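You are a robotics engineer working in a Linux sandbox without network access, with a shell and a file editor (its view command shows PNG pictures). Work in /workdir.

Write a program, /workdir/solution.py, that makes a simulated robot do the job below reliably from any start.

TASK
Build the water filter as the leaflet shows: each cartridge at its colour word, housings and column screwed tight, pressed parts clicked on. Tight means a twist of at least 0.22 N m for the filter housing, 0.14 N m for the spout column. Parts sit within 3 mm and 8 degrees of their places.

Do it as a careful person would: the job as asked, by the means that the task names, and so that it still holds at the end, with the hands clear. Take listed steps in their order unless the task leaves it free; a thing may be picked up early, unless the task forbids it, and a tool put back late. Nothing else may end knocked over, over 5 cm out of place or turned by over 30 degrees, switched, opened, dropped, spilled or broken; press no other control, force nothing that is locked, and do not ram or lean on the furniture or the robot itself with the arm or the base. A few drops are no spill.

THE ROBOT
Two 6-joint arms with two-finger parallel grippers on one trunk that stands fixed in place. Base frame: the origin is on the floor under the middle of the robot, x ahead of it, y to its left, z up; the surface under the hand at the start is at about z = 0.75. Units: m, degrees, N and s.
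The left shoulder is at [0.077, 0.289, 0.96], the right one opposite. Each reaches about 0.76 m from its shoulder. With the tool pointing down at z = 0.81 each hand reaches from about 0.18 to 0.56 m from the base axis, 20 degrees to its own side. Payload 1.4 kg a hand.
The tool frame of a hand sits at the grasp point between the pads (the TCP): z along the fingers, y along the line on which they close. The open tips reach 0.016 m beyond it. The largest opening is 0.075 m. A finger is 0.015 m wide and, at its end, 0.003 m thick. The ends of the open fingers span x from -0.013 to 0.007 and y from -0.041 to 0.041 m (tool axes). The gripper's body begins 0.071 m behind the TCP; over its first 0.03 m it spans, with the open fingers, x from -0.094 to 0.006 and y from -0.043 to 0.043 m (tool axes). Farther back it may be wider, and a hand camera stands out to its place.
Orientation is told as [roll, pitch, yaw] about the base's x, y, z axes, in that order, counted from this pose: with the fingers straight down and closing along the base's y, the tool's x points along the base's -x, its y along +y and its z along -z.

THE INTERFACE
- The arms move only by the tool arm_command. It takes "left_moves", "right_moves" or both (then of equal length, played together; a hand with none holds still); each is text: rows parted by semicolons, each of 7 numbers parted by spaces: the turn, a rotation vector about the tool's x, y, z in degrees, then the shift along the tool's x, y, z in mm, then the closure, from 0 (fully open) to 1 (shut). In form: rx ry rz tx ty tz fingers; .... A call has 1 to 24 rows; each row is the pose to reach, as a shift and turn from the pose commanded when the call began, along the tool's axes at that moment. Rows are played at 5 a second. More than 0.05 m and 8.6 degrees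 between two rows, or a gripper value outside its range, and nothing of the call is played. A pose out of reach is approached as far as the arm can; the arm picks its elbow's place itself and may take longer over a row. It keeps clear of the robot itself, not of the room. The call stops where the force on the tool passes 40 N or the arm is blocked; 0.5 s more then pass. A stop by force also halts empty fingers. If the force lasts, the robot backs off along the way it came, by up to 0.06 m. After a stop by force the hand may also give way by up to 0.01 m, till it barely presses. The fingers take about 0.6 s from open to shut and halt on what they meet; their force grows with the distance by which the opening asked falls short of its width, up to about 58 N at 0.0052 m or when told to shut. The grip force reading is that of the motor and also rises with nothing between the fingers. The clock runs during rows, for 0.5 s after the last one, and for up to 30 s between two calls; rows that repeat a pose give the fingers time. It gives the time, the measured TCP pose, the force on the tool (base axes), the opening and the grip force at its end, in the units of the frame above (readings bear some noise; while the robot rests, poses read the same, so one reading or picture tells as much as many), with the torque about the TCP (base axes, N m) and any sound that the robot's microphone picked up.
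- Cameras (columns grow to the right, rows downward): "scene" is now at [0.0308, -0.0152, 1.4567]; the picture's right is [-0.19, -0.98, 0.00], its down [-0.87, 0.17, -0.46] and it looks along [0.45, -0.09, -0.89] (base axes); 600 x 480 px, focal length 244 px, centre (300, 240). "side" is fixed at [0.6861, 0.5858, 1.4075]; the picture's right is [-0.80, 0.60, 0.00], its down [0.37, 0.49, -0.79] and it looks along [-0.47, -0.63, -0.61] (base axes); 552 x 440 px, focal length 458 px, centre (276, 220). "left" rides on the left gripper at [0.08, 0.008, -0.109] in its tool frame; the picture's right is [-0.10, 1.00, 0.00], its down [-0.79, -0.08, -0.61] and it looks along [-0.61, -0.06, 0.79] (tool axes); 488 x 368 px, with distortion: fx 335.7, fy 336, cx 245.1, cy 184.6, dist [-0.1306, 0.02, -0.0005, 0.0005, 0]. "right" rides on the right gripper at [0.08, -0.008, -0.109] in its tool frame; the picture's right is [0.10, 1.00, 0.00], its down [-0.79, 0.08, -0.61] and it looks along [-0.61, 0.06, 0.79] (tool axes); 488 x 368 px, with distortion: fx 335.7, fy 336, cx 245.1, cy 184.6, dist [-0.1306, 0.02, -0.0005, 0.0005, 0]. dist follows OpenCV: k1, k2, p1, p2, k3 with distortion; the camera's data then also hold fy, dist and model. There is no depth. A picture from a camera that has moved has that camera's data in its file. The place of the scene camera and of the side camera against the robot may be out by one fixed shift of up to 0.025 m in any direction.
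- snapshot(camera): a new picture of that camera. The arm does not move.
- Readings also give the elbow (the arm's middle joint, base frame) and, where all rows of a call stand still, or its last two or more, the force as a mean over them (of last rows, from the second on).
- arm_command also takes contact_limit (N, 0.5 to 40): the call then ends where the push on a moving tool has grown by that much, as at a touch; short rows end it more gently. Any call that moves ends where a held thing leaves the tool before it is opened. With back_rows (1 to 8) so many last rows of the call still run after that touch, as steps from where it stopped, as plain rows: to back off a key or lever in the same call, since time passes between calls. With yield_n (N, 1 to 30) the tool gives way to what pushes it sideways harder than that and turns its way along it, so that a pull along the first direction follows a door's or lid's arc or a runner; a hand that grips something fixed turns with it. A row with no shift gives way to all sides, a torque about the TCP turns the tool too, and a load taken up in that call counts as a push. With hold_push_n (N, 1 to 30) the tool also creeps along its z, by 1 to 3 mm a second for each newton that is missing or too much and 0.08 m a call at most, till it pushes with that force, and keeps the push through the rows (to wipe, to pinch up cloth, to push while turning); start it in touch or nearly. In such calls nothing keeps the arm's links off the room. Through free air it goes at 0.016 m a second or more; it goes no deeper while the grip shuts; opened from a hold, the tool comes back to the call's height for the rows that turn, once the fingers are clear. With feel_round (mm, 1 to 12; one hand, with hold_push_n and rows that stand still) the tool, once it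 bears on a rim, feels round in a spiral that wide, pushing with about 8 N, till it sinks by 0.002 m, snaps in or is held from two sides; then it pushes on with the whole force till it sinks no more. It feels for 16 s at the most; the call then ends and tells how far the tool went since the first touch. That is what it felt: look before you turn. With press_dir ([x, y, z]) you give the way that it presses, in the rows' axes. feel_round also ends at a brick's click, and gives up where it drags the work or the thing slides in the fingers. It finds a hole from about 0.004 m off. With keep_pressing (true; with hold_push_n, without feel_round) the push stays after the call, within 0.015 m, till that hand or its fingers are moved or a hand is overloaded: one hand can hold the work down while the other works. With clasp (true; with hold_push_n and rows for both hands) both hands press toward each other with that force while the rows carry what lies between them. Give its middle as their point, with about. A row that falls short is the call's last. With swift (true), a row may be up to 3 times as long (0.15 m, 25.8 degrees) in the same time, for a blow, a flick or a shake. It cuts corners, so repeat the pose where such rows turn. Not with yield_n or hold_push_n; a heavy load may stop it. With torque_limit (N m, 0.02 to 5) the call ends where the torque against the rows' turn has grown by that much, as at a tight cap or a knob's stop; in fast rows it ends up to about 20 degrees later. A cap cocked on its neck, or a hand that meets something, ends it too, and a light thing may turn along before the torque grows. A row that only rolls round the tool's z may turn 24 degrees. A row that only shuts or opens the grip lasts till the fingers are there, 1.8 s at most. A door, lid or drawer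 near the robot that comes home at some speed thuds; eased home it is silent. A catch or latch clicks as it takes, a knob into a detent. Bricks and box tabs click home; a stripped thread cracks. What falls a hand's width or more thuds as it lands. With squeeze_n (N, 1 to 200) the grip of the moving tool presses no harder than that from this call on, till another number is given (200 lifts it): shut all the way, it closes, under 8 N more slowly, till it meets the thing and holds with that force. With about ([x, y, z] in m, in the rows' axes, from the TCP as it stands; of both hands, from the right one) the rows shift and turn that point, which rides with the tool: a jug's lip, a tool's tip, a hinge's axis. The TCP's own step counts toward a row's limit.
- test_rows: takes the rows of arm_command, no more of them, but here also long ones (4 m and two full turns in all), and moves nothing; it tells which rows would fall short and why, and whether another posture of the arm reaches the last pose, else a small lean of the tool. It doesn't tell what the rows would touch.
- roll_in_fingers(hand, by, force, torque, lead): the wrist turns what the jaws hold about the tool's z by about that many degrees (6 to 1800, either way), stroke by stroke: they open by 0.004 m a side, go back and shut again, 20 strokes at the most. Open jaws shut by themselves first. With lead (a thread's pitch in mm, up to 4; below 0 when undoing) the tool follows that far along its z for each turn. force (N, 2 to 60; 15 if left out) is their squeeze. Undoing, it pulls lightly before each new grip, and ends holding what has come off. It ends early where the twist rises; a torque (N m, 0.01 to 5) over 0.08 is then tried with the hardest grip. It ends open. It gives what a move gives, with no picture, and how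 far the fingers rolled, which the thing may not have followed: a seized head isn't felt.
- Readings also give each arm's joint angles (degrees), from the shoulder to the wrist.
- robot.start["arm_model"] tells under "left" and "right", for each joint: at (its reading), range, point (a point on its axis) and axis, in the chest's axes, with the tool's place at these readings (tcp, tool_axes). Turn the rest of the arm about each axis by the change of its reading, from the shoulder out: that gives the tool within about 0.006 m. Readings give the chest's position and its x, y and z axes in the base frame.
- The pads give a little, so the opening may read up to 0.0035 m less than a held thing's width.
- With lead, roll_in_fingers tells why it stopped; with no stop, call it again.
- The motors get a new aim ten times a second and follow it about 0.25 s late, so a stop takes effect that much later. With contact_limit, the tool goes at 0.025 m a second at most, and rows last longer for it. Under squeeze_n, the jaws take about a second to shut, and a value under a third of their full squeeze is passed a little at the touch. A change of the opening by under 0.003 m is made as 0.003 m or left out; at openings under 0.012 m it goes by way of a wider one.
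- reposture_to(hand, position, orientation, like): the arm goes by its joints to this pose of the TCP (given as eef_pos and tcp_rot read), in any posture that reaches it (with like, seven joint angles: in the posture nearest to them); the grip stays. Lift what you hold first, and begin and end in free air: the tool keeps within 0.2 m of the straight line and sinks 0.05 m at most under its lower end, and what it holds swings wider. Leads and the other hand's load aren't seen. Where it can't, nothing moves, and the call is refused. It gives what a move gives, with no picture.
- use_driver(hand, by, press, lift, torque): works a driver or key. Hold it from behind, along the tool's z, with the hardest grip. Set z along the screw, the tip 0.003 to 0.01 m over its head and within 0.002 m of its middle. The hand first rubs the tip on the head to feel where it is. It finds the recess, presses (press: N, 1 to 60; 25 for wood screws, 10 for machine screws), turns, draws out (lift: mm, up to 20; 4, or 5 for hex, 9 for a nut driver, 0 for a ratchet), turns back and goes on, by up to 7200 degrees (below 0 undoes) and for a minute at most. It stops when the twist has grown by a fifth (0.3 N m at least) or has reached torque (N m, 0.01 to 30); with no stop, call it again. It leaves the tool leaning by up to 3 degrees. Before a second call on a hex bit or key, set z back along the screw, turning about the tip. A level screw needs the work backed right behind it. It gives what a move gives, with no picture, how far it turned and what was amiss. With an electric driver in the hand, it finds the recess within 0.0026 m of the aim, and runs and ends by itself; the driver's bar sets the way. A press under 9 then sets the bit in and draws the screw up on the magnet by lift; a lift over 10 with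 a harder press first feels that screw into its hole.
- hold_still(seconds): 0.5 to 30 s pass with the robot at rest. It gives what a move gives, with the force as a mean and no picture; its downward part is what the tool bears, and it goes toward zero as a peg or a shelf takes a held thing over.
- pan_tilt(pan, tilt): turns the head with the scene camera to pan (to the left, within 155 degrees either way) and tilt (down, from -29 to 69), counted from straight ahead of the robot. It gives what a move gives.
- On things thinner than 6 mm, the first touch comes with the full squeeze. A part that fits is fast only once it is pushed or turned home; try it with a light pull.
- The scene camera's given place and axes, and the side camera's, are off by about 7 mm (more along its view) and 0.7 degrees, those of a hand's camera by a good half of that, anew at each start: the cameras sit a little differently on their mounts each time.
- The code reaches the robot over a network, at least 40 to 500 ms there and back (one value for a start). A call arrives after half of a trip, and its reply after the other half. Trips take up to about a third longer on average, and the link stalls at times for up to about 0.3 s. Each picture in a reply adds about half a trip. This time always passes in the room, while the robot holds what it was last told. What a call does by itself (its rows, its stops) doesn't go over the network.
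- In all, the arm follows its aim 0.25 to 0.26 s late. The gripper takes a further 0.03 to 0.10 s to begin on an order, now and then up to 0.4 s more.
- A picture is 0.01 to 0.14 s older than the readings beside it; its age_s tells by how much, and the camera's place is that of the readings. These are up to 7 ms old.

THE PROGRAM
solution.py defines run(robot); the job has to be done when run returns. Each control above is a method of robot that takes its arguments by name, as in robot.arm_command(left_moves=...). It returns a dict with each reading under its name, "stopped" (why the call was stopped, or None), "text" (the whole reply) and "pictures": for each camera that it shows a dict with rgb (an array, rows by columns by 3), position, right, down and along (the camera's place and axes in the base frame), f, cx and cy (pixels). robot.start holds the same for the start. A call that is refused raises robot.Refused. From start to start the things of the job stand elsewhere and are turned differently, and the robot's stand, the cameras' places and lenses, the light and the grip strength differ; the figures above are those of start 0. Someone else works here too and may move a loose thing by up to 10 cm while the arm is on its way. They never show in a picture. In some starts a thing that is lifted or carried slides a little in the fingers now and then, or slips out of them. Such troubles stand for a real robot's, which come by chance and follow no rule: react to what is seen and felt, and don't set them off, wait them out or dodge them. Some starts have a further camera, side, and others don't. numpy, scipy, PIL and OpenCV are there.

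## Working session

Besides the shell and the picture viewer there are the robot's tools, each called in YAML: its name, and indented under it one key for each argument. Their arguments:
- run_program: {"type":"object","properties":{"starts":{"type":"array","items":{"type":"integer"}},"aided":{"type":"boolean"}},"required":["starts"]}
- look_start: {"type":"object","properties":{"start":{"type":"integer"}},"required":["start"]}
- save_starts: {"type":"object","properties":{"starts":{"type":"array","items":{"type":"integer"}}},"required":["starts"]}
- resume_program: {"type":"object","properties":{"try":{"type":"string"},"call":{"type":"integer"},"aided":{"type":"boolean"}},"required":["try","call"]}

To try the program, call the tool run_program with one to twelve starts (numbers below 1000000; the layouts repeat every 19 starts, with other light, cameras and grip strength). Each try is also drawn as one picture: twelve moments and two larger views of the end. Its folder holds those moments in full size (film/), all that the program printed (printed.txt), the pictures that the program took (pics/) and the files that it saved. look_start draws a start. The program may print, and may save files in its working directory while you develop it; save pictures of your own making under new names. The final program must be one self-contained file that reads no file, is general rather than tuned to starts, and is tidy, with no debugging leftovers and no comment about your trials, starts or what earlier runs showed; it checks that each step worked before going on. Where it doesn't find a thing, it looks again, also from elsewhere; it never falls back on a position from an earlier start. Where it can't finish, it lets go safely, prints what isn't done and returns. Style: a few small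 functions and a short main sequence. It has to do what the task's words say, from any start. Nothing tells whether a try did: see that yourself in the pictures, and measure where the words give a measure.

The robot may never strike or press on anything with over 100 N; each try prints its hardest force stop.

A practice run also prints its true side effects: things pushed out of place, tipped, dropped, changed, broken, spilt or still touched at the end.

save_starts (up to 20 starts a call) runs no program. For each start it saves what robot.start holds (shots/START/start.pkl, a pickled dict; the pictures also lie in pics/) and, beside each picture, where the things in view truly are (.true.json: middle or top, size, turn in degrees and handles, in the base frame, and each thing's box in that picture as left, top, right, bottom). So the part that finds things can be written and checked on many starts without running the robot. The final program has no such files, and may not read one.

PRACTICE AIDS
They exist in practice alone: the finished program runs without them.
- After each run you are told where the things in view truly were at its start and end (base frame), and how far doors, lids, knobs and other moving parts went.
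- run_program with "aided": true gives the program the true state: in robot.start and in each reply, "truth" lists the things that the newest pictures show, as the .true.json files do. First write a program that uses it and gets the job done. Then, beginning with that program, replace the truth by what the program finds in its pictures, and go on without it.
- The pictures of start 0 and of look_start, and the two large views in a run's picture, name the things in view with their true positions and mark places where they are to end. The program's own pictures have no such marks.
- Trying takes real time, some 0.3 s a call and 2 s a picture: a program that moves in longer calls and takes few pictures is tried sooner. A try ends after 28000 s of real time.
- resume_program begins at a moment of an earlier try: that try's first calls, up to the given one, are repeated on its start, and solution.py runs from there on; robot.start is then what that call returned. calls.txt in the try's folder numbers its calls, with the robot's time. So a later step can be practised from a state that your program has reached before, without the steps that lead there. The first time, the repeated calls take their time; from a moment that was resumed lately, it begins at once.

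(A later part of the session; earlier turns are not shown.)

```bash
cd /workdir; cat src/h_*.py src/i_*.py
```

```text
# ---------------------------------------------------------------- what stands on the table

BOX = np.array(list(itertools.product((-125, 125), (-63, 63), (0, 30)))) * MM
TRAY = TABLE + 3 * MM
SEEN = .2
# Places (x, y to the hand's own side), pitch and yaw from which a hand sees its half of the table.
SURVEY = ((.44, .05, 20, -90), (.34, .05, 10, -60), (.28, .15, 20, 60), (.28, .25, 20, 60), (.44, .25, 20, 90), (.52, .22, 35, 10),
          (.5, .38, 35, 0), (.34, .35, 20, 90), (.28, .35, 20, -60), (.24, .45, 10, -30), (.46, .46, 25, -45), (.24, .25, -5, 0))


def world():
    return np.eye(4)


def apart(A, B):
    return norm(A[:2, 3] - B[:2, 3])


class Thing:
    """A part, at its pose in the frame of what carries it: the table, the base or a hand."""

    def __init__(self, kind, T):
        self.kind, self.part, self.shape = kind, PARTS[kind], PARTS[kind].shape
        self.carrier, self.local, self.mounted, self.missed = world, T, False, []

    def put(self, T, carrier=None):
        self.carrier = carrier or self.carrier
        self.local = inv(self.carrier()) @ T

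    def pose(self):
        return self.carrier() @ self.local

    def top(self):
        return self.pose()[2, 3] + self.shape.height

    def under(self, T, shape):
        """Whether this thing stands under or inside that shape at the pose T."""
        return apart(self.pose(), T) < 15 * MM and self.top() < T[2, 3] + shape.height


class Bench:
    """The hands, the base and the parts: where they are, and how to see them and get by them."""

    def __init__(self, robot):
        self.rig, self.things, self.vacant, self.phantoms = Rig(), [], [], []
        self.hands = [Hand(robot, self.rig, side) for side in ('right', 'left')]

    def on_base(self, points):
        return (abs(carry(inv(self.rig.base()), points)[..., :2]) < BOX[-1, :2]).all(-1)

    def base_blocks(self):
        base = self.rig.base()
        deck = [block(*carry(base, [(x * MM, y * MM, DECK) for x in (-108, 108)]), 21 * MM) for y in (-42, 0, 42)]
        return deck + [block(*carry(base, [hole, hole + UP * collar(hole)[0]]), collar(hole)[2], 3 * MM) for hole in HOLES]

    def obstacles(self, hand):
        if not self.things:
            return [block(UP * .89, UP * .89, 2)]
        blocks = [one for thing in self.things if thing is not hand.load for one in thing.shape.blocks(thing.pose())]
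        return blocks + self.base_blocks() + [block(UP * .762, UP * .762, 2)]

    def move(self, hand, goal):
        """Takes a hand to the goal by the lowest route that keeps clear of everything, with the other out of the way."""
        for other in self.hands:
            if other is not hand and norm(other.pose()[:3, 3] - other.parking[:3, 3]) > .05:
                other.go(*self.route(other, other.parking))
        hand.go(*self.route(hand, goal))

    def route(self, hand, goal):
        start, balls, blocks = hand.pose(), hand.balls(), self.obstacles(hand)

        def margin(goals):
            poses = [start] + hand.path(goals)
            gaps = np.array([clearance(T, balls, blocks) for T in poses])
            way = np.cumsum([0, *norm(np.diff([carry(T, balls[::9, :3])[:, :2] for T in poses], axis=0), axis=2).max(1)])
            needs = np.minimum(np.minimum(gaps[0] + .3 * way, gaps[-1] + .3 * (way[-1] - way)), 22 * MM)
            return (gaps - needs).min() + 3 * MM - sum(not hand.reaches(T) for T in poses[1:-1]) * 4 * MM

        def via(T, z):
            return hand.nearest(raised(T, z - T[2, 3])) if z > T[2, 3] + 5 * MM else None

        best = margin([goal]), [goal]
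        for z in np.arange(min(start[2, 3], goal[2, 3]) + .02, 1.1, .02):
            if best[0] < 0:
                goals = [T for T in (via(start, z), via(goal, z), goal) if T is not None]
                best = max(best, (margin(goals), goals), key=lambda route: route[0])
        if best[0] < 0: say('   ROUTE margin %.1f'%(best[0]*1000), [T[:3,3] for T in best[1]])
        return best[1]

    def mask(self, view, T=None, shape=None):
        """Tells a view what may hide this shape at the pose T or, with none, what may hide the base."""
        others = [thing for thing in self.things if thing.kind != 'seal'
                  and (T is None or not thing.under(raised(T, 9 * MM), shape))]
        beside_base = T is not None and T[2, 3] < TABLE + DECK - 9 * MM
        view.mask([carry(thing.pose(), thing.shape.corners) for thing in others] + [carry(self.rig.base(), BOX)] * int(beside_base))

    def measure(self, view, thing, doubt, seek=0, hidden=-1):
        """Fits a thing to a view from near where it should be. Gives its pose and how well that suits."""
        T, shape = thing.pose(), thing.shape.sunk(hidden)
        self.mask(view, T, shape)
        starts = [T]
        if seek:
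            shifts = grid(int(seek / MM) | 1, 2 * MM)
            scores = colour_score(view, shape, T, shifts) * edge_score(view, shape, T, shifts)[0]
            starts.append(frame(p=shifts[scores.argmax()]) @ T)
        if not shape.drums:
            starts += [T @ twist([np.cos(a) / 6, np.sin(a) / 6, 0, 0, 0, 0]) for T in starts for a in range(6)]
        T, quality, seen = max((fit(view, shape, T, doubt) for T in starts), key=lambda found: found[1])
        fitted(view, thing, T, quality, seen)
        return T, quality * min(seen / .25, 1)

    def see_base(self, view):
        self.mask(view)
        self.rig.loosen_base(1, .4)
        b0=self.rig.base()
        seen = self.rig.see_base(view)
        say('    base',seen,deg(inv(b0)@self.rig.base())[2:5])
        return seen

    def vantages(self, hand, point):
        """Poses from which the hand's camera sees this point, as low as is safe."""
        point = point + unit((hand.root[:3, 3] - point) * [1, 1, 0]) * .04
        balls, blocks = hand.balls(), self.obstacles(hand)
        for pitch, swing in (10, 0), (30, 0), (10, 50), (40, 30), (5, -50), (20, -35), (25, 60), (45, -25), (50, 0), (35, -50):
            R = tool(point, pitch, hand.azimuth(point) + swing * hand.outward)[:3, :3]
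            eye, ray = R @ [.08, 0, -.109], R @ [-.35, 0, .937]
            poses = (frame(R, point - eye + ray * (height + eye[2]) / ray[2]) for height in (.12, .15, .18, .21, .24))
            poses = (T for T in poses if T[0, 3] > .18 and hand.reaches(T) and clearance(T, balls, blocks) > 15 * MM)
            yield from itertools.islice(poses, 1)

    def find_base(self, hand):
        """Looks for the base, first where it was last seen."""
        spots = [np.array([x, y, TABLE + DECK]) for x, y in ((.47, -.09), (.36, -.05), (.55, -.1), (.45, .1), (.45, -.25))]
        spots = [self.rig.base()[:3, 3] + UP * DECK] * 3 * int(self.rig.words.any()) + spots * 2
        for count in range(12):
            poses = list(self.vantages(hand, spots.pop(0)))
            if not poses:
                continue
            self.move(hand, poses[count % min(len(poses), 3)])
            view = hand.look()
            if self.things and self.see_base(view):
                return
            if self.things and count == 2:
                self.rig.loosen_base(60, 15)
            if not self.things or count >= 2:
                found, likeliest = self.rig.find_base(view)
                say('  find_base', hand.side, found, likeliest[:2,3], hand.aligned)
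                if found:
                    return
                spots.insert(count % 2, likeliest[:3, 3] + UP * DECK)
        raise Mishap('the base was not found')

    def calibrate(self, hand):
        """Learns the errors of an arm by looking at the base from several sides."""
        self.find_base(hand)
        good = 0
        for T in list(self.vantages(hand, self.rig.base()[:3, 3] + UP * DECK)) * 2:
            if good < 5:
                self.move(hand, T)
                pre=inv(hand.pose())@self.rig.base()
                good += self.rig.see_base(hand.look(), (10, 4, 2))
                say('  cal',good,hand.aligned,deg(pre@inv(inv(hand.pose())@self.rig.base())))
        if good < 3:
            raise Mishap('the base was not seen well enough')

    def survey(self, hand, jitter=0):
        """Views of the hand's half of the table."""
        views, hand.opening = [], 0
        for x, y, pitch, yaw in SURVEY:
            T = tool((x, y * hand.outward, .96), pitch, yaw * hand.outward + jitter)
            if hand.reaches(T):
                self.move(hand, T)
                views.append(hand.look())
                if not self.things:
                    self.rig.see_base(views[-1])
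        return views

    def take_stock(self):
        """Finds the base, calibrates both arms on it and finds the parts."""
        views = []
        for hand in self.hands:
            self.calibrate(hand)
            views += self.survey(hand)
        self.rig.pin_base()
        for kind in PARTS:
            self.detect(views, kind)

    def detect(self, views, kind, middle=(.47, 0), tiles=(8, 15), leniency=1):
        """Adds the things of this kind that the views show and that are missing."""
        shape, count = PARTS[kind].shape, PARTS[kind].count
        bodies = [carry(thing.pose(), thing.shape.corners) for thing in self.things] + [carry(self.rig.base(), BOX)]
        for view in views:
            view.pose = self.rig.tool(view.hand.side, view.q) @ self.rig.mount(view.hand)
            view.mask(bodies)
        places, scores = scan(views, shape.core, flat(*middle, TRAY if shape.drums else TRAY + 5 * MM), tiles)
        scores[self.on_base(places)] = 0
        for phantom in self.phantoms:
            scores[norm(places[..., :2] - phantom.pose()[:2, 3], axis=2) < 15 * MM] *= .6 if phantom.kind == kind else 1
        least = .14 if kind in ('housing', 'orange cartridge', 'cap', 'knob', 'limiter') else .26
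        while sum(thing.kind == kind for thing in self.things) < count:
            for thing in self.things:
                room = max(thing.shape.radius + shape.radius - 8 * MM, 15 * MM)
                scores[norm(places[..., :2] - thing.pose()[:2, 3], axis=2) < room] = 0
            if scores.max() < least * leniency:
                say('  MISSING', kind, '%.2f'%scores.max(), places.reshape(-1, 3)[scores.argmax()]*1000)
                break
            T = flat(*places.reshape(-1, 3)[scores.argmax()])
            if shape.keyed:
                T = best_heading([view for view in views if view.sight(UP[None] * .02, T)[1][0]], shape, T)
            self.things.append(Thing(kind, T))
            say('  found', kind, '%.2f'%scores.max(), (T[:3,3]*1000).round(), round(np.degrees(heading(T))))

    def loose(self, kind):
        """The things of this kind that are yet to be mounted. With none at hand it looks for them, ever more widely."""
        def found():
            return [thing for thing in self.things if thing.kind == kind and not thing.mounted]

        lost = [phantom.pose() for phantom in self.phantoms if phantom.kind == kind][-1:]
        for T in lost * (sum(thing.kind == kind for thing in self.things) < PARTS[kind].count):
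            self.detect(self.look_round(T[:3, 3]), kind, T[:2, 3], (4, 4))
        for jitter, leniency in (15, .9), (-15, .6):
            if not found():
                self.detect([view for hand in self.hands for view in self.survey(hand, jitter)], kind, leniency=leniency)
        if not found():
            raise Unfinished(f'no {kind} was found')
        return found()

    def look_round(self, point):
        """Views of the table round a point."""
        hand = min(self.hands, key=lambda hand: norm(point - hand.root[:3, 3]))
        views, hand.opening = [], 0
        for k, shift in enumerate(((0, 0, 0), (.06, .06, 0), (.06, -.06, 0), (-.05, -.06, 0), (-.05, .06, 0))):
            poses = list(self.vantages(hand, np.array([*point[:2], TABLE + DECK]) + shift))
            if poses:
                self.move(hand, poses[k % len(poses)])
                views.append(hand.look())
        return views

    def lose(self, thing):
        """Forgets a thing that is not where it should be."""
        thing.put(thing.pose(), world)
        self.things.remove(thing)
        self.phantoms.append(thing)
        for hand in self.hands:
            hand.load = None if hand.load is thing else hand.load


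# ---------------------------------------------------------------- choosing how to hold a part

# The tool's pose in the part's frame, the height of the fingertips there, the part's width, and what speaks against it.
Grip = namedtuple('Grip', 'frame level width cost')
Plan = namedtuple('Plan', 'cost hand grip poses')
PITCHES = -20, -10, 0, 10, 20, 27, 34, 41, 48, 55, 62
ROOM = 17 * MM


def pitch_cost(pitch):
    return ((pitch - 18) / 20) ** 2


def wall_grip(radius, level, pitch, turn, cost=0):
    """A grip on the wall of a ring, at the ring's +y side."""
    side = 1 if abs(turn) < 90 else -1
    T = flat(0, 0, 0, rad(turn)) @ tool((0, side * radius * MM, level * MM), pitch) @ frame(p=(-pitch / 7 * MM, 0, -16 * MM))
    return Grip(T, level * MM, 4.3 * MM, pitch_cost(pitch) + cost)


@functools.cache
def grips(kind):
    part, found = PARTS[kind], []
    for (rank, level), pitch, turn in itertools.product(enumerate(part.levels), PITCHES, part.turns):
        if kind == 'seal':
            found.append(wall_grip(WALL, level, pitch, turn))
            continue
        height = level + 6 * np.cos(rad(pitch)) + 6.5 * abs(np.sin(rad(pitch)))
        width = 2 * next(radius for _, high, radius, _ in part.shape.drums if high > level * MM)
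        cost = pitch_cost(pitch) + rank * (4 if kind == 'housing' else 1) + (np.sin(rad(turn)) / .35) ** 2
        found.append(Grip(tool(UP * height * MM, pitch, turn) @ frame(p=(0, 0, -10 * MM)), level * MM, width, cost))
    return found


class Site:
    """A pose at which a thing is gripped or let go, and what stands round it. The hand has to reach it from above,
    with the thing at least as high as rise, and turned by each of the swings. A round thing may have any heading."""

    def __init__(self, bench, thing, T, rise=0, swings=(0,), keyed=False):
        self.thing, self.T, self.rise, self.swings, self.known = thing, T, rise, swings, {}
        self.keyed = keyed or thing.shape.keyed
        others = [other for other in bench.things if other is not thing and not other.under(T, thing.shape)]
        self.beside = [one for other in others for one in other.shape.blocks(other.pose())]
        self.below = [block(UP * TABLE, UP * TRAY, 2)]
        (self.below if bench.on_base(T[:3, 3]) else self.beside).extend(bench.base_blocks())

    def cost(self, hand, grip, T):
        low = T @ grip.frame
        high = raised(low, max(self.rise, clear_of(self.thing, grip)))
        if not (hand.reaches(low) and hand.reaches(high)) or low[1, 3] * hand.outward < -.25:
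            return np.inf
        balls = gripper_balls(round(min(grip.width + ROOM, OPEN), 3))
        gap = min(clearance(low, balls, self.beside), clearance(low, balls[54:], self.below)) / MM
        q = np.degrees([hand.joints(low), hand.joints(high)])
        limit = np.minimum(q - np.degrees(LOW), np.degrees(HIGH) - q).min()
        missed = sum(np.exp(-(norm(low[:3, 3] - point) / (15 * MM)) ** 2) for point in self.thing.missed)
        faults = (15 - gap) / 4, 5 - gap, (-42 - q[0, 2]) / 6, (8 - limit) / 3, abs(q[0, 4]) / 50, abs(q[0, 5]) / 80
        return (np.maximum(faults, 0) ** 2).sum() + 5 * missed if gap > 0 else np.inf

    def turned(self, grip, yaw):
        """The thing's pose with which the tool has this heading."""
        return self.T @ flat(0, 0, 0, rad(yaw + 90) - np.arctan2(*(self.T @ grip.frame)[1::-1, 1]))

    def best(self, hand, grip):
        """The least cost of this grip here, and the thing's pose for it."""
        if (hand, id(grip)) not in self.known:
            yaws = hand.azimuth(self.T[:3, 3]) + np.arange(-90, 91, 15)
            poses = [self.T] if self.keyed else [self.turned(grip, yaw) for yaw in yaws]
            costs = np.array([self.cost(hand, grip, T) for T in poses] + [np.inf] * len(self.swings))
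            costs = np.max([np.roll(costs, k) for k in self.swings], 0)
            self.known[hand, id(grip)] = costs.min(), poses[costs.argmin()]
        return self.known[hand, id(grip)]


def clear_of(thing, grip):
    """How far the hand has to rise for its fingers to be well clear of the thing."""
    return thing.shape.height - grip.level + 20 * MM


def plan(bench, choices, *sites):
    """The hand and the grip that serve best at all these sites."""
    best = Plan(np.inf, None, None, None)
    for grip, hand in itertools.product(sorted(choices, key=lambda grip: grip.cost), bench.hands):
        cost, poses = grip.cost, []
        for site in sites:
            if cost < best.cost:
                more, T = site.best(hand, grip)
                cost, poses = cost + more, poses + [T]
        if cost < best.cost:
            best = Plan(cost, hand, grip, poses)
    return best


def plan_transfer(bench, thing, target):
    """The best plan to take a thing to the target or, where no one grip will do, to a free spot on the way.
    Also tells which of these it is."""
    source, choices = Site(bench, thing, thing.pose()), grips(thing.kind)
    best = plan(bench, choices, source, target)
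    total, direct = best.cost, True
    for T in free_spots(bench, thing):
        if total > 14 and apart(T, thing.pose()) > 30 * MM and thing.kind != 'spout':
            spot = Site(bench, thing, T)
            first = plan(bench, choices, source, spot)
            cost = first.cost + 6 + (plan(bench, choices, spot, target).cost if first.cost + 6 < total else 0)
            if cost < total:
                best, total, direct = first, cost, False
    return total, best, direct


def free_spots(bench, thing):
    """Poses at which a thing can be stood: where others stood before, and on the base's deck."""
    points = bench.vacant + [carry(bench.rig.base(), (x * MM, -38 * MM, DECK)) for x in (-90, 0, 75)]
    blocks = [one for other in bench.things if other is not thing for one in other.shape.blocks(other.pose())]
    foot, blocks = np.array([[0, 0, 0, thing.shape.radius]]), blocks + bench.base_blocks()[3:]
    return [flat(*point, rad(degrees)) for point in points if clearance(frame(p=point), foot, blocks) > 3 * MM
            for degrees in range(0, 360, 45 if thing.shape.keyed else 360)]


def plan_strokes(bench, thing):
    """The hand, the grip, the thing's pose at the start and the angle of the longest stroke that turns it."""
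    site, best = Site(bench, thing, thing.pose()), (-np.inf,)
    for hand, grip in itertools.product(bench.hands, grips(thing.kind)):
        poses = [site.turned(grip, hand.azimuth(site.T[:3, 3]) + yaw) for yaw in range(90, -91, -10)]
        costs = [site.cost(hand, grip, T) for T in poses]
        for first, last in itertools.combinations(range(len(poses)), 2):
            worth = 6 * np.log(min(last - first, 14)) - max(costs[first:last + 1]) / 2 - grip.cost / 4 + grip.level / (10 * MM)
            if worth > best[0] and last - first <= 14:
                best = worth, hand, grip, poses[first], 10 * (last - first)
    if len(best) == 1:
        raise Mishap(f'there is no room to turn the {thing.kind}')
    return best[1:]
```

```bash
cd /workdir; cat src/c_*.py src/d_*.py src/g_*.py
```

```text
# ---------------------------------------------------------------- pictures

class View:
    """A hand camera's picture, the pose it was taken from and, for each pixel, how far out nothing is in the way."""

    def __init__(self, picture, pose):
        self.rgb = cv2.GaussianBlur(picture['rgb'].astype(np.float32), (0, 0), .6)
        self.grey = np.log(self.rgb.mean(2) + 15)
        self.focal, self.centre = ([float(picture[key]) for key in keys] for keys in (('f', 'fy'), ('cx', 'cy')))
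        self.lens = [float(k) for k in picture['dist'][:2]]
        self.pose, self.maps, self.gripper = pose, {}, []
        self.mask()

    def project(self, points, T=np.eye(4), shifts=None):
        """Pixels of points that are given in the frame T; with shifts of that frame, a row for each."""
        seen = np.moveaxis(carry(inv(self.pose) @ T, points), -1, 0)
        if shifts is not None:
            seen = np.add(seen[:, None], (shifts @ self.pose[:3, :3]).T[..., None], dtype=np.float32)
        x, y = np.clip(seen[:2] / np.maximum(seen[2], MM), -3, 3)
        r2 = x * x + y * y
        bulge = 1 + r2 * (self.lens[0] + self.lens[1] * r2)
        return np.stack([v * bulge * f + c for v, f, c in zip((x, y), self.focal, self.centre)], -1)

    def range(self, points):
        return np.hypot(points[..., 0] - self.pose[0, 3], points[..., 1] - self.pose[1, 3])

    def mask(self, bodies=()):
        """Takes the gripper and these convex bodies, given by their corners, as all that is in the way."""
        self.free = np.full(self.grey.shape, 9, np.float32)
        covers = [(self.range(corners).min() + 2 * MM, self.project(corners)) for corners in bodies
                  if carry(inv(self.pose), corners)[:, 2].min() > .01]
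        for reach, pixels in sorted(covers, key=lambda cover: -cover[0]) + [(0, pixels) for pixels in self.gripper]:
            hull = cv2.convexHull(pixels.round().astype(np.int32))
            cv2.fillConvexPoly(self.free, hull, float(reach))
            cv2.polylines(self.free, [hull], True, float(reach), 6)

    def sight(self, points, T=np.eye(4), shifts=None):
        """Pixels of these points, and which of them are in sight."""
        pixels = self.project(points, T, shifts)
        away = self.range(carry(T, points)) if shifts is None else self.range(T[:3, 3] + shifts)[:, None]
        return pixels, sample(self.free, pixels, cv2.INTER_NEAREST, cv2.BORDER_CONSTANT) > away

    def normals(self, outline, T):
        """The way out across each point of an outline, in the picture."""
        points, along, outward, _ = outline
        pixels = self.project(points, T)
        normal = unit(self.project(points + along * 1e-4, T) - pixels)[:, ::-1] * [1, -1]
        return normal * np.sign(((self.project(points + outward * 1e-4, T) - pixels) * normal).sum(1, keepdims=True))

    def lettering(self, T, half, step):
        """The fine detail round the origin of T's plane, seen square on, and where that is in sight."""
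        u, v = np.meshgrid(*(np.arange(-round(h / step), round(h / step) + 1) * step for h in half))
        pixels, seen = self.sight(np.dstack([u, v, 0 * u]), T)
        patch = sample(self.grey, pixels)
        return patch - cv2.GaussianBlur(patch, (0, 0), 3 * MM / step), seen

    def edges(self, outline, T, reach):
        """Seeks each point of an outline across its edge. Gives the pixel, the normal there and the contrast."""
        (pixels, seen), normal, cue = self.sight(outline[0], T), self.normals(outline, T), outline[3]
        steps = np.arange(-reach - 1, reach + 1.1, .25)
        profile = sample(self.rgb, pixels[:, None] + steps[:, None] * normal[:, None], cv2.INTER_CUBIC)
        change = (profile[:, 6:] - profile[:, :-6]) / (profile.mean((1, 2), keepdims=True) + 15)
        rise = np.where(cue.any(1)[:, None], (change * cue[:, None]).sum(2), norm(change, axis=2))
        best = (rise * (1 - .3 * (steps[3:-3] / reach) ** 2)).argmax(1)
        rows = np.arange(len(best))
        for _ in range(3):
            best = np.clip(best, 1, rise.shape[1] - 2)
            best += np.stack([rise[rows, best + k] for k in (-1, 0, 1)]).argmax(0) - 1
        found = pixels + steps[best + 3, None] * normal
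        inside = (best > 0) & (best < rise.shape[1] - 1)
        return found, normal, np.where(seen, np.maximum(rise[rows, best], 0) * inside, np.nan)


def sample(image, pixels, mode=cv2.INTER_LINEAR, border=cv2.BORDER_REPLICATE):
    grid = np.asarray(pixels, np.float32).reshape(-1, pixels.shape[-2], 2)
    return cv2.remap(image, grid, None, mode, borderMode=border).reshape(pixels.shape[:-1] + image.shape[2:])


def circle(centre, radius, cue, count=36):
    """Outline of a level circle: points, tangents, outward directions and the change of colour going outward."""
    angle = np.arange(count) * 2 * np.pi / count
    out = np.c_[np.cos(angle), np.sin(angle), 0 * angle]
    return centre + radius * out, out[:, [1, 0, 2]] * [-1, 1, 0], out, np.ones((count, 3)) * cue


def join(outlines):
    return tuple(np.vstack(column) for column in zip(*outlines))


def adjust(view, T, doubt, match, reaches, guess=None):
    """Fits the pose T of a thing to what match() finds of it in the picture, within the covariance doubt.
    Gives the twist that corrects T, its covariance and the last misses in pixels."""
    x, prior = untwist(inv(T) @ (T if guess is None else guess)), inv(doubt)
    for reach in reaches:
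        points, pixels, normals, weights = match(T @ twist(x), reach)

        def miss(x):
            return ((view.project(points, T @ twist(x)) - pixels) * normals).sum(1)

        for scale in np.linspace(max(reach / 2, .5), max(reach / 6, .5), 4):
            misses = miss(x)
            J = np.array([(miss(x + d * 1e-6) - misses) / 1e-6 for d in np.eye(6)])
            weighted = J * weights / (scale ** 2 + misses ** 2)
            left = inv(prior + weighted @ J.T)
            x = x - left @ (prior @ x + weighted @ misses)
    return x, left, miss(x)


def edge_matches(view, outline, T, reach):
    pixels, normals, contrast = view.edges(outline, T, reach)
    good = contrast > .05
    return outline[0][good], pixels[good], normals[good], np.minimum(contrast[good] / .3, 1) * .5


def peak(scores):
    """Height and place, finer than a cell, of the highest score."""
    y, x = np.unravel_index(scores[1:-1, 1:-1].argmax(), np.subtract(scores.shape, 2))
    near = scores[y:y + 3, x:x + 3]
    shift = [(a - c) / min(2 * (a + c - 2 * b), -1e-6) for a, b, c in (near[1], near[:, 1])]
    return near[1, 1], np.array([x + 1, y + 1]) + np.clip(shift, -1, 1)


def read_labels(view, base, reach):
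    """The labels that are seen within reach of their places: (label, word, pixel)."""
    found = []
    for label, place in enumerate(LABELS):
        words = (0, 1, 2) if label < 3 else (label,)
        rows, columns = WORDS[label].shape
        patch, seen = view.lettering(base @ frame(p=place), np.array([columns - 1, rows - 1]) * MM / 8 + reach, MM / 4)
        fits = [(*peak(cv2.matchTemplate(patch, WORDS[word], cv2.TM_CCOEFF_NORMED)), word) for word in words]
        score, at, word = max(fits, key=lambda fit: fit[0])
        x, y = at.round().astype(int)
        if score > (.65 if reach > 6 * MM else .72) and seen[y:y + rows, x:x + columns][6:-6, 6:-6].mean() > .9:
            shift = (at - np.subtract(patch.shape, (rows, columns))[::-1] / 2) * MM / 4
            found.append((label, word, view.project(place + [*shift, 0], base)))
    return found


def seek_base(view, headings):
    """Searches a whole picture for the collars and the print of the base. Gives the best score and pose."""
    ray = view.pose[:3, :3] @ unit(np.array([0, -.15, 1]))
    middle = view.pose[:3, 3] + ray * (TABLE + DECK - view.pose[2, 3]) / min(ray[2], -.4)
    grain = np.random.default_rng(0).normal(0, .012, (501, 501)).astype(np.float32)

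    def spun(image, degrees):
        return cv2.warpAffine(image, cv2.getRotationMatrix2D((250, 250), degrees, 1), image.shape)

    def likeness(patch, template):
        template = cv2.GaussianBlur(template.astype(np.float32), (0, 0), .8)
        scores = cv2.matchTemplate(patch + grain, template - cv2.GaussianBlur(template, (0, 0), 3), cv2.TM_CCOEFF_NORMED)
        scores = np.pad(np.maximum(scores - .25, 0), [(n // 2, (n - 1) // 2) for n in template.shape])
        return cv2.GaussianBlur(cv2.dilate(scores, np.ones((9, 9))), (0, 0), 3)

    deck, rims = (np.multiply(*view.lettering(flat(*middle[:2], TABLE + z), (.25, .25), MM)) for z in (DECK, .043))
    radius = norm(np.mgrid[-27:28, -27:28], axis=0)
    socket = likeness(rims, np.interp(radius, (19.5, 20.5, 22.5, 23.5), (0, 1, 1, .5)))
    port = likeness(rims, np.interp(radius[14:-14, 14:-14], (6.5, 7.5, 10, 11), (0, 1, 1, .6)))
    words = [np.pad(cv2.resize(word, None, fx=.25, fy=.25, interpolation=cv2.INTER_AREA), 3) for word in WORDS]
    best = (-1, None)
    for degrees in headings:
        maps = [likeness(spun(deck, degrees), word) for word in words]
        maps = [np.max(maps[:3], 0)] * 3 + [m / 2 for m in maps[3:]] + [spun(socket, degrees)] * 3 + [spun(port, degrees)] * 2
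        total = sum(cv2.warpAffine(m, np.c_[np.eye(2), -place[:2] / MM], m.shape)
                    for m, place in zip(maps, [*LABELS, *HOLES]))
        score, at = peak(total)
        if score > best[0]:
            best = score, flat(*middle[:2], TABLE, rad(degrees)) @ flat(*(at - 250) * MM, 0)
    return best


# ---------------------------------------------------------------- calibration

BRIGHTER = unit(np.ones(3))


def finger_outline():
    """The silhouette of the open fingers in the tool frame."""
    lines = []
    for side in (-1, 1):
        outer = [(7.4 - .08 * z, side * (37.5 + thick), z) for z, thick in ((10, 3), (4, 3.5), (-3, 4.2), (-10, 4.9))]
        inner = [(x, side * 37.5, z) for x, z in ((-10, 8.5), (-15, 2.5), (-21, -5.5), (-26, -13))]
        for line, out in ((outer, side), (inner, -side)):
            lines.append((np.array(line) * MM, unit(np.gradient(line, axis=0)), np.tile([0, out, 0], (4, 1))))
        tip = [(6.3, side * y, 13.7) for y in (38.8, 39, 39.2)]
        lines.append((np.array(tip) * MM, np.tile([0, 1, 0], (3, 1)), np.tile([1, 0, 1], (3, 1))))
    return join([(*line, np.tile(BRIGHTER, (len(line[0]), 1))) for line in lines])


def gripper_pieces(width):
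    """Corners, in the tool frame, of the convex pieces of the gripper that its camera sees."""
    def ring(side, z, near, far, thick):
        return [(x, side * (width / MM / 2 + y), z) for x in (near, far) for y in (0, thick)]

    rings = (14, 6.5, -6, 3), (-17, 9, -29, 6), (-52, 12, -54, 19), (-64, 12, -60, 21)
    pieces = [ring(side, *a) + ring(side, *b) for side in (-1, 1) for a, b in zip(rings, rings[1:])]
    pieces.append([(x, y, z) for x in (10, -60) for y in (-75, 75) for z in (-61, -75)])
    return np.array(pieces) * MM


def collar(hole):
    """The height and the inner and outer radius of the collar round a socket or a port."""
    return np.array((14, 20, 23) if hole[1] > 0 else (11.2, 6.9, 10.5)) * MM


RIMS = join([circle(hole + UP * collar(hole)[0], radius, cue, 36 if radius > 15 * MM else 18)
             for hole in HOLES for radius, cue in zip(collar(hole)[1:], (BRIGHTER, -BRIGHTER))])


class Rig:
    """Kalman filter for what the readings do not tell: for each arm the errors of its joints, of its root and of
    its camera's mount and a little play, and the place of the filter's base."""

    ARM = {'left': slice(0, 24), 'right': slice(24, 48)}
    ROOT = {'left': flat(.06, .3, .96), 'right': flat(.06, -.3, .96)}
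    PLAY = np.diag(spread(.12, .45))

    def __init__(self):
        arm = np.r_[rad([1, 1.2, 1.2, 2, 2, 2]) ** 2, np.diag(spread(.6, 5)), np.diag(spread(.5, (4, 3, 5))), self.PLAY]
        self.x = np.zeros(51)
        self.P = np.diag(np.r_[arm, arm, .01, .01, .1])
        self.words = np.zeros((3, 3))

    def tool(self, side, q, x=None):
        errors = (self.x if x is None else x)[self.ARM[side]]
        return self.ROOT[side] @ twist(errors[6:12]) @ forward(q + errors[:6]) @ twist(errors[18:])

    def joints(self, side, T):
        errors = self.x[self.ARM[side]]
        return inverse(inv(self.ROOT[side] @ twist(errors[6:12])) @ T @ inv(twist(errors[18:]))) - errors[:6]

    def mount(self, hand, x=None):
        return hand.mount @ twist((self.x if x is None else x)[self.ARM[hand.side]][12:18])

    def camera(self, hand, x=None):
        return self.tool(hand.side, hand.q, x) @ self.mount(hand, x)

    def base(self, x=None):
        x, y, yaw = (self.x if x is None else x)[48:]
        return flat(x, y, TABLE, yaw)

    def loosen_base(self, millimetres, degrees):
        self.P[48:, 48:] += np.diag(np.diag(spread(degrees, millimetres))[[3, 4, 2]])

    def pin_base(self):
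        """Takes the base's place as it is now known for the one that everything else is measured from."""
        self.P -= self.P[:, 48:] @ inv(self.P[48:, 48:]) @ self.P[48:]

    def observe(self, view, sight, match, reaches, accept, guess=None):
        """Updates the state from a thing whose pose in the camera's frame is sight(state)."""
        x = self.x
        for reaches in reaches, reaches[-1:]:
            seen = sight(x)
            H = np.array([untwist(inv(seen) @ sight(x + d * 1e-6)) / 1e-6 for d in np.eye(len(x))]).T
            expected, doubt = view.pose @ seen @ twist(H @ (self.x - x)), H @ self.P @ H.T
            change, left, misses = adjust(view, expected, doubt, match, reaches, guess)
            if not accept(misses) or change @ inv(doubt) @ change > 50:
                return False
            gain = self.P @ H.T @ inv(doubt)
            x, guess = self.x + gain @ change, expected @ twist(change)
        self.x, self.P = x, self.P - gain @ (doubt - left) @ gain.T
        return True

    def see_fingers(self, hand, view):
        outline = finger_outline()
        return self.observe(view, lambda x: inv(self.mount(hand, x)),
                            lambda T, reach: edge_matches(view, outline, T, reach), (16, 8, 4, 2),
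                            lambda misses: (abs(misses) < 1.5).sum() >= len(outline[0]) - 1)

    def see_base(self, view, reaches=(8, 4, 2), guess=None):
        """Fits the base by its labels and its collars. True if it was seen well."""
        hand, labels = view.hand, []
        play = slice(self.ARM[hand.side].stop - 6, self.ARM[hand.side].stop)
        self.x[play] = self.P[play] = self.P[:, play] = 0
        self.P[play, play] = np.diag(self.PLAY)

        def match(T, reach):
            labels[:] = read_labels(view, T, (reach + 1) * MM)
            found = [(LABELS[[label, label]], [pixel, pixel], np.eye(2), [3, 3]) for label, _, pixel in labels]
            if reach < 6 or not found:
                found.append(edge_matches(view, RIMS, T, reach))
            return tuple(np.concatenate(column) for column in zip(*found))

        def accept(misses):
            close = abs(misses) < .7
            return (all(abs(misses[:2 * len(labels)]) < 1.5) and len(labels) + close.sum() / 25 > 2
                    and (labels or guess is None and close.mean() > .6))

        done = self.observe(view, lambda x: inv(self.camera(hand, x)) @ self.base(x), match, reaches, accept, guess)
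        view.pose = self.camera(hand)
        for label, word, _ in labels:
            if done and label < 3:
                self.words[word, label] += 1
        return done

    def find_base(self, view):
        """Seeks the base in a picture whose tilt is in doubt. True if it was found; else also gives the likeliest place."""
        pose, known, best = view.pose, self.words.any(), (0, None)
        headings = np.degrees(self.x[50]) + np.arange(-10, 11, 5) if known else range(0, 360, 5)
        for tilt in (0, 3, -3, 6, -6, 9, -9)[:7 if known else 3]:
            view.pose = tilted = pose @ frame(turn(0, rad(tilt)))
            score, base = seek_base(view, headings)
            view.pose, best = pose, max(best, (score, base), key=lambda found: found[0])
            if not known:
                self.x[48:] = *base[:2, 3], heading(base)
            if score > 1.3 and self.see_base(view, (12, 5, 3, 2), pose @ inv(tilted) @ base):
                return True, self.base()
        return False, best[1]


# ---------------------------------------------------------------- finding shapes in pictures

def likeness(view, colour):
    """How well each pixel has this colour, from 0 to 1. The dark grey fingers give the white balance."""
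    if 'chroma' not in view.maps:
        fingers = np.zeros(view.grey.shape, np.uint8)
        for piece in view.gripper[[1, 4]]:
            cv2.fillConvexPoly(fingers, cv2.convexHull(piece.round().astype(np.int32)), 1)
        grey = view.rgb[(fingers > 0) & (view.grey < np.percentile(view.grey[fingers > 0], 70))].mean(0) + 3
        r, g, b = np.moveaxis(view.rgb * grey.mean() / grey, 2, 0)
        total = r + g + b
        view.maps['chroma'] = (r - g) / (total + 12), (g - b) / (total + 12), total / np.percentile(total, 90)
    if colour not in view.maps:
        red, green, shade = view.maps['chroma']
        like = np.exp(-((red - colour.red) ** 2 + (green - colour.green) ** 2) ** 2 / colour.tolerance ** 4)
        view.maps[colour] = like * np.clip((shade - colour.shade[0]) / (colour.shade[1] - colour.shade[0]), 0, 1)
    return view.maps[colour]


def edge_maps(view):
    """For eight directions, one below the other: how surely an edge across that direction runs by each pixel."""
    if 'edges' not in view.maps:
        rgb = cv2.GaussianBlur(view.rgb, (0, 0), .7)
        gx, gy = (cv2.Sobel(rgb, -1, *d) / 8 / (rgb.mean(2, keepdims=True) + 15) for d in ((1, 0), (0, 1)))
        across = [norm(gx * np.cos(a) + gy * np.sin(a), axis=2) for a in np.arange(8, dtype=np.float32) * np.pi / 8]
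        maps = [np.clip((across[k] - 1.5 * across[k - 4] - .005) / .04, 0, 1) for k in range(8)]
        view.maps['edges'] = cv2.dilate(np.vstack(maps), np.ones((3, 3)))
    return view.maps['edges']


def colour_score(view, shape, T, shifts):
    """For each shift of the pose T, how well the worst of the shape's colours suits the picture."""
    scores = [np.ones(len(shifts))]
    for points, colour in shape.skin(carry(inv(T), view.pose[:3, 3])):
        pixels, seen = view.sight(points, T, shifts)
        scores.append(((sample(likeness(view, colour), pixels) * seen).sum(1) + .3) / (seen.sum(1) + .5))
    return np.min(scores, 0)


def edge_score(view, shape, T, shifts):
    """For each shift of the pose T, how much of the shape's outline is there and how much of it is in sight."""
    outline = shape.outline(carry(inv(T), view.pose[:3, 3]))
    way = (np.arctan2(*view.normals(outline, T).T[::-1]) * 8 / np.pi).round() % 8
    pixels, seen = view.sight(outline[0], T, shifts)
    pixels[..., 1] += way * len(view.grey)
    return (sample(edge_maps(view), pixels) * seen).sum(1) / (seen.sum(1) + 3), seen.mean(1)


def weight(view, T):
    """How much a view tells of a thing at the pose T."""
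    return min(1, (.3 / norm(view.pose[:3, 3] - T[:3, 3])) ** 2)


def grid(cells, step):
    line = (np.arange(cells) - (cells - 1) / 2) * step
    return np.array([(x, y, 0) for x in line for y in line])


def scan(views, shape, T, tiles, cells=30, step=3 * MM):
    """How well the shape suits all the views at each place of a grid of tiles round the pose T: places and scores."""
    shifts = grid(cells, step)
    middles = (np.moveaxis(np.indices((*tiles, 1)), 0, -1)[:, :, 0] - np.subtract((*tiles, 1), 1) / 2) * cells * step
    total, weights = np.zeros((2, tiles[0] * cells, tiles[1] * cells))
    for view in views:
        score, share = np.zeros((2, *total.shape))
        for i, j in np.ndindex(*tiles):
            at, tile = frame(p=middles[i, j]) @ T, np.s_[i * cells:(i + 1) * cells, j * cells:(j + 1) * cells]
            seen = view.sight(UP[None] * shape.height / 2, at, shifts)[1][:, 0] if weight(view, at) > .3 else [0]
            if np.mean(seen) > .1:
                suits = colour_score(view, shape, at, shifts)
                edges, seen = edge_score(view, shape, at, shifts) if (suits * seen).max() > .3 else (0, seen)
                score[tile], share[tile] = np.reshape([suits * edges, seen ** 2 * weight(view, at)], (2, cells, cells))
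        total += cv2.dilate(score, np.ones((3, 3))) * share
        weights += share
    score = cv2.GaussianBlur(total / (weights + .5), (0, 0), .7)
    places = (middles[:, None, :, None] + shifts.reshape(cells, 1, cells, 3)).reshape(*total.shape, 3)
    return T[:3, 3] + places, score - cv2.GaussianBlur(score, (0, 0), 24 * MM / step)


def best_heading(views, shape, T):
    """The pose T, turned so that the shape's nozzle or hook suits the views best."""
    def suits(T):
        found = [(edge_score(view, shape, T, grid(5, 1.5 * MM)), weight(view, T)) for view in views]
        return sum((edges * seen).max() * share for (edges, seen), share in found)

    return max((T @ flat(0, 0, 0, rad(degrees)) for degrees in range(0, 360, 6)), key=suits)


def fit(view, shape, T, doubt, reaches=(8, 4, 2)):
    """Fits a shape to a picture from near the pose T. Gives the pose, how well it suits and how much is in sight."""
    def outline(T):
        return shape.outline(carry(inv(T), view.pose[:3, 3]))

    T = T @ twist(adjust(view, T, doubt, lambda T, reach: edge_matches(view, outline(T), T, reach), reaches)[0])
    lines = outline(T)
    pixels, normals, contrast = view.edges(lines, T, 3)
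    seen = np.isfinite(contrast)
    misses = ((view.project(lines[0], T) - pixels) * normals).sum(1)
    edges = np.minimum(contrast / .12, 1) * np.exp(-(misses / (.8 + .1 / norm(view.pose[:3, 3] - T[:3, 3]))) ** 2)
    return T, edges[seen].sum() / (seen.sum() + 3) * colour_score(view, shape, T, grid(1, 0))[0], seen.mean()
```

```bash
cd /workdir; ls runs/022_start4; grep -n "MARK" runs/022_start4/dev.txt; sed -n '/step 17/,$p' runs/022_start4/dev.txt | head -90 | cut -c1-220; cat off.py calls.py blob.py
```

```text
calls.txt
dev.txt
film
film.png
log.pkl
pics
printed.txt
solution.py
1:MARK 80 t=0 step 1 seal cpu 1
16:MARK 100 t=188 step 2 seal cpu 2
28:MARK 115 t=213 step 3 seal cpu 3
45:MARK 137 t=264 step 4 orange cartridge cpu 5
61:MARK 159 t=303 step 5 black cartridge cpu 6
74:MARK 179 t=338 step 6 white cartridge cpu 7
87:MARK 196 t=367 step 7 cap cpu 8
107:MARK 221 t=413 step 8 cap cpu 9
130:MARK 248 t=459 step 9 cap cpu 10
152:MARK 274 t=503 step 10 housing cpu 11
181:MARK 350 t=717 step 11 housing cpu 13
210:MARK 425 t=930 step 12 housing cpu 16
241:MARK 505 t=1147 step 13 strainer cpu 18
256:MARK 526 t=1183 step 14 limiter cpu 20
271:MARK 546 t=1215 step 15 elbow cpu 21
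288:MARK 566 t=1247 step 16 column cpu 22
316:MARK 647 t=1456 step 17 knob cpu 26
MARK 647 t=1456 step 17 knob cpu 26
  plan knob [ 312. -374.  753.] 1.1 right direct p34 y-31 p34 y10 level 5
   #648 1460s   {'right hand out of reach, approached as far as the arm can': "row 15 (row 15: the arm would meet the robot's body; short by 0.009 m and 0.0 degrees)"}
    #649 fit knob  q 0.59 seen 1.00 [-0.  -0.  -0.2] [-5.8  6.9  3.1] z 756.1
  plan knob [ 307. -367.  756.] 1.3 right direct p34 y-45 p34 y10 level 5
    #651 fit knob  q 0.49 seen 1.00 [-0. -0. -0.] [ 0.1 -0.3  2.8] z 755.8
    #654 fit knob  q 0.24 seen 1.00 [-0.  0. -0.] [ 0.1 -0.2  2.3] z 755.3
   at grasp [ 0.3  0.3 -0.1  2.  -0.6  0.3]
   width 24.6 of 26.0
    #658 fit knob held q 0.31 seen 0.59 [-0.7 -2.1  0. ] [ 0.2 -0.1  0.7] z 799.7
    base True [ 0.2 -0.4 -1.5]
     peck tries 2 miss [-0.6 -0.7] depth 4.0
     peck tries 1 miss [-0.4 -0.8] depth -0.2
     peck tries 1 miss [ 0.6 -0.1] depth 4.9
    push 3 3.5  [0.0, 0.4, 3.3]
    push 8 1.3  [-1.3, -1.3, 6.8]
    push 13 -0.0  [-3.1, -1.2, 12.4]
    push 18 -1.0  [-4.6, -4.3, 18.9]
    push 22 -6.3  [-4.0, -2.1, 20.3]
    push 26 -7.9  [-7.1, -4.4, 27.8]
    push 30 -8.7  [-8.0, -4.4, 32.7]
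    eased [ 0.  -1.4 -0.9  2.6 -0.2  1.1]
  MISHAP the knob did not click
    #681 fit knob held q 0.35 seen 0.57 [-1.3 -2.7 -0.1] [-0.  -0.2  0.6] z 800.8
    base False [-0. -0.  0.]
    base True [-0.  -0.5  0. ]
    #685 fit knob held q 0.38 seen 0.57 [-0.4 -2.1 -0. ] [-0.5 -0.3  0.8] z 800.7
    base False [ 0. -0.  0.]
     peck tries 10 miss [2. 3.] depth -2.7
     peck tries 6 miss [0.1 0.2] depth -4.6
     peck tries 10 miss [-6.  -2.1] depth -3.4
   #722 1587s  stopped in row 9 (right hand): the force on the tool passed its limit at 41 N (the reading 
  MISHAP stopped in row 9 (right hand): the force on the tool passed its limit at 41 N (the readings are from after the stop); the commanded pose is now the measured one
    #726 fit knob held q 0.47 seen 0.57 [ 0.1 -0.5  0. ] [-0.6  0.1  0.6] z 769.9
   put down [ 0.2 -0.3 -0.   1.2  0.2  5. ]
  plan knob [ 439. -307.  752.] 1.0 right direct p34 y-1 p34 y10 level 5
    #734 fit knob  q 0.59 seen 1.00 [-0.  -0.1 -0. ] [1.1 1.4 2.2] z 755.2
    #737 fit knob  q 0.39 seen 1.00 [-0. -0. -0.] [ 0.5 -0.5  0.6] z 753.6
   at grasp [ 0.3  0.5 -0.1  2.6 -0.  -0.4]
   width 24.6 of 26.0
    #741 fit knob held q 0.33 seen 0.59 [-1.2 -1.1 -0. ] [1.1 0.2 0. ] z 798.3
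    base False [ 0. -0.  0.]
    base True [0.4 0.4 1.1]
    #745 fit knob held q 0.33 seen 0.57 [-0.2 -2.  -0. ] [-0.2 -0.1  0.5] z 801.4
    base True [ 0.   0.5 -0. ]
     peck tries 4 miss [-0.8 -1. ] depth 3.4
     peck tries 2 miss [-0.3  0.7] depth -0.2
     peck tries 2 miss [-0.2  0.7] depth 2.9
     peck tries 1 miss [ 0.1 -0.3] depth -0.3
     peck tries 1 miss [ 0.8 -0.6] depth 0.1
     peck tries 3 miss [ 0.6 -0.3] depth -1.9
     peck tries 1 miss [ 0.3 -0.5] depth -2.4
  MISHAP the knob did not go in
    #778 fit knob held q 0.37 seen 0.55 [-0.2 -2.4 -0. ] [-1.  -0.3  1.1] z 805.1
    base False [ 0. -0. -0.]
    base True [-0.  -0.3  0.1]
    #782 fit knob held q 0.36 seen 0.55 [ 1.  -1.4 -0. ] [-0.3 -0.   0.3] z 801.4
    base True [ 0.1  0.2 -0. ]
     peck tries 10 miss [4.  3.6] depth -3.5
     peck tries 1 miss [0.  0.6] depth -5.9
     peck tries 10 miss [-5.3 -0.7] depth -3.2
   #818 1755s  stopped in row 3 (right hand): the force on the tool passed its limit at 41 N (the reading 
     peck tries 8 miss [-1.2 -0.5] depth -5.9
     peck tries 10 miss [ 0.3 -5.5] depth -5.4
     peck tries 10 miss [-4.1  7.4] depth -0.8
   #850 1822s  stopped in row 10 (right hand): the arm was blocked (hand on something outside); the comma 
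  MISHAP stopped in row 10 (right hand): the arm was blocked (hand on something outside); the commanded pose is now the measured one
    #854 fit knob held q 0.49 seen 0.55 [-0.3 -0.4 -0. ] [-0.4 -0.   0.4] z 770.4
   put down [ 0.1  0.5 -0.4 -1.9 -0.1  5.2]
  plan knob [ 436. -307.  752.] 1.1 right direct p34 y-1 p34 y10 level 5
    #862 fit knob  q 0.59 seen 1.00 [ 0. -0. -0.] [-0.4 -0.1  2.3] z 755.3
    #865 fit knob  q 0.40 seen 1.00 [-0. -0.  0.] [0.5 0.2 0.9] z 753.9
   at grasp [-0.   0.2 -0.2  1.3  0.2 -1.4]
   width 24.6 of 26.0
    #869 fit knob held q 0.43 seen 0.59 [ 0.2 -5.8  0. ] [-0.6 -0.3  1.5] z 802.6
    base False [0. 0. 0.]
    base True [ 0.1 -0.1  0.9]
    #873 fit knob held q 0.41 seen 0.59 [-0.4 -1.4 -0. ] [-0.3 -0.   0.6] z 800.9
    base True [0.1 0.5 0. ]
     peck tries 10 miss [3.3 3.4] depth -3.6
     peck tries 5 miss [0.8 0.6] depth -4.6
     peck tries 10 miss [-4.8  5.2] depth -2.7
     peck tries 4 miss [-1.   0.8] depth 1.1
     peck tries 10 miss [ 3.2 -1. ] depth 0.6
     peck tries 10 miss [-4.9  2.2] depth 1.1
     peck tries 10 miss [ 0.5 -0.8] depth 4.6
    push 3 4.9  [-3.4, 0.9, 26.2]
    push 8 4.0  [-3.2, 1.1, 32.3]
   #948 2004s  stopped in row 4 (right hand): the force on the tool passed its limit at 41 N (the reading 
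    push 13 13.8  [0.3, 0.0, 1.1]
import glob,pickle,time,sys,os,json
for f in sorted(glob.glob('/workdir/src/[a-z]_*.py')): exec(compile(open(f).read(),f,'exec'))
exec(open('/workdir/src/dev.py').read().replace("open('dev.txt','w')","sys.stdout"))
from vis import show,tile
np.set_printoptions(precision=2,suppress=True,linewidth=200)
class H_: load=None
def rundir(run): return sorted(glob.glob(f'/workdir/runs/{run}*'))[-1] if not os.path.isdir(f'/workdir/runs/{run}') else f'/workdir/runs/{run}'
def load(run): return pickle.load(open(rundir(run)+'/log.pkl','rb'))
def mkview(l,x=None):
    d=l[3];rig=Rig();rig.x=(d.get('x2',d['x']) if x is None else x).copy();rig.P=d['P'].copy();h=H_();h.side=l[2];h.q=d['q'];h.mount=d['mount'];h.width=d['width']
    v=View(d['pic'],rig.camera(h));v.rig=rig;v.hand=h;v.tool=rig.tool(h.side,h.q);v.raw=d['pic']['rgb'];v.truth=d['truth'];v.n=l[1];v.side=l[2];v.fits=d.get('fits',[]);v.things=d.get('things',[]);v.rec={'fits':[]}
    v.gripper=v.project(gripper_pieces(h.width),v.tool);v.mask();v.q=h.q;v.tag=d.get('tag')
    return v
def views(run,ns=None): return [mkview(l) for l in load(run) if l[0]=='snap' and (ns is None or l[1] in ns)]
def benchof(v):
    b=Bench.__new__(Bench);b.rig=v.rig;b.things=[];b.vacant=[];b.phantoms=[]
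    for k,T,m in v.things: t=Thing(k,T);t.mounted=m;b.things.append(t)
    return b
def label(im,t):
    im=np.ascontiguousarray(im);cv2.putText(im,str(t),(4,18),0,.6,(255,255,0),2);return im
def overlay(v):
    out=[]
    for kind,T0,T,q,pose in v.fits:
        p=v.pose;v.pose=pose;out.append((v.project(PARTS[kind].shape.outline(carry(inv(T),pose[:3,3]))[0],T),(255,0,255) if q>.2 else (255,255,0)));v.pose=p
    return out
def mosaic(V,cols=4,s=1,out='v/a.png',pts=overlay,box=None):
    tile([label(show(v.raw,None,s,box=box,gain=200/np.percentile(v.raw,97),pts=pts(v))[::-1,::-1],f'#{v.n}') for v in V],out,cols)
if __name__=='__main__':
    ns=set()
    for a in sys.argv[2].split(','): a=a.split('-');ns|=set(range(int(a[0]),int(a[-1])+1))
    V=views(sys.argv[1],ns);mosaic(V,int(sys.argv[3]) if len(sys.argv)>3 else min(4,len(V)),float(sys.argv[4]) if len(sys.argv)>4 else 1);print([v.n for v in V])
import pickle,sys
L=pickle.load(open(f'/workdir/runs/{sys.argv[1]}/log.pkl','rb'));want=set()
for a in sys.argv[2:]:
    a=a.split('-');want|=set(range(int(a[0]),int(a[-1])+1))
for l in L:
    if l[0]=='call' and l[1] in want:
        k,r=l[3],l[4];side='left' if 'left_moves' in k or k.get('hand')=='left' else 'right';rows=k.get(side+'_moves','').split(';')
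        print(l[1],r['time_s'],side[0],len(rows),' '.join('%.1f'%float(x) for x in rows[-1].split()),{a:b for a,b in k.items() if 'moves' not in a and a!='press_dir'} or '',r[side+'_eef_pos'],r[side+'_tcp_rot'],r[side+'_ft_force'],r[side+'_width'],r[side+'_gripper_force'],(r['stopped'] or '')[:60])
import pickle,sys,zlib,base64
L=pickle.load(open(f'/workdir/runs/{sys.argv[1]}/log.pkl','rb'));m=[l for l in L if l[0]=='mark' and l[1]==int(sys.argv[2])][0];s=[l[1] for l in L if l[0]=='start'][0]
open('/workdir/src/blob.py','w').write('BLOB=%r\n'%base64.b85encode(zlib.compress(pickle.dumps((*m[1:],s)))))
```

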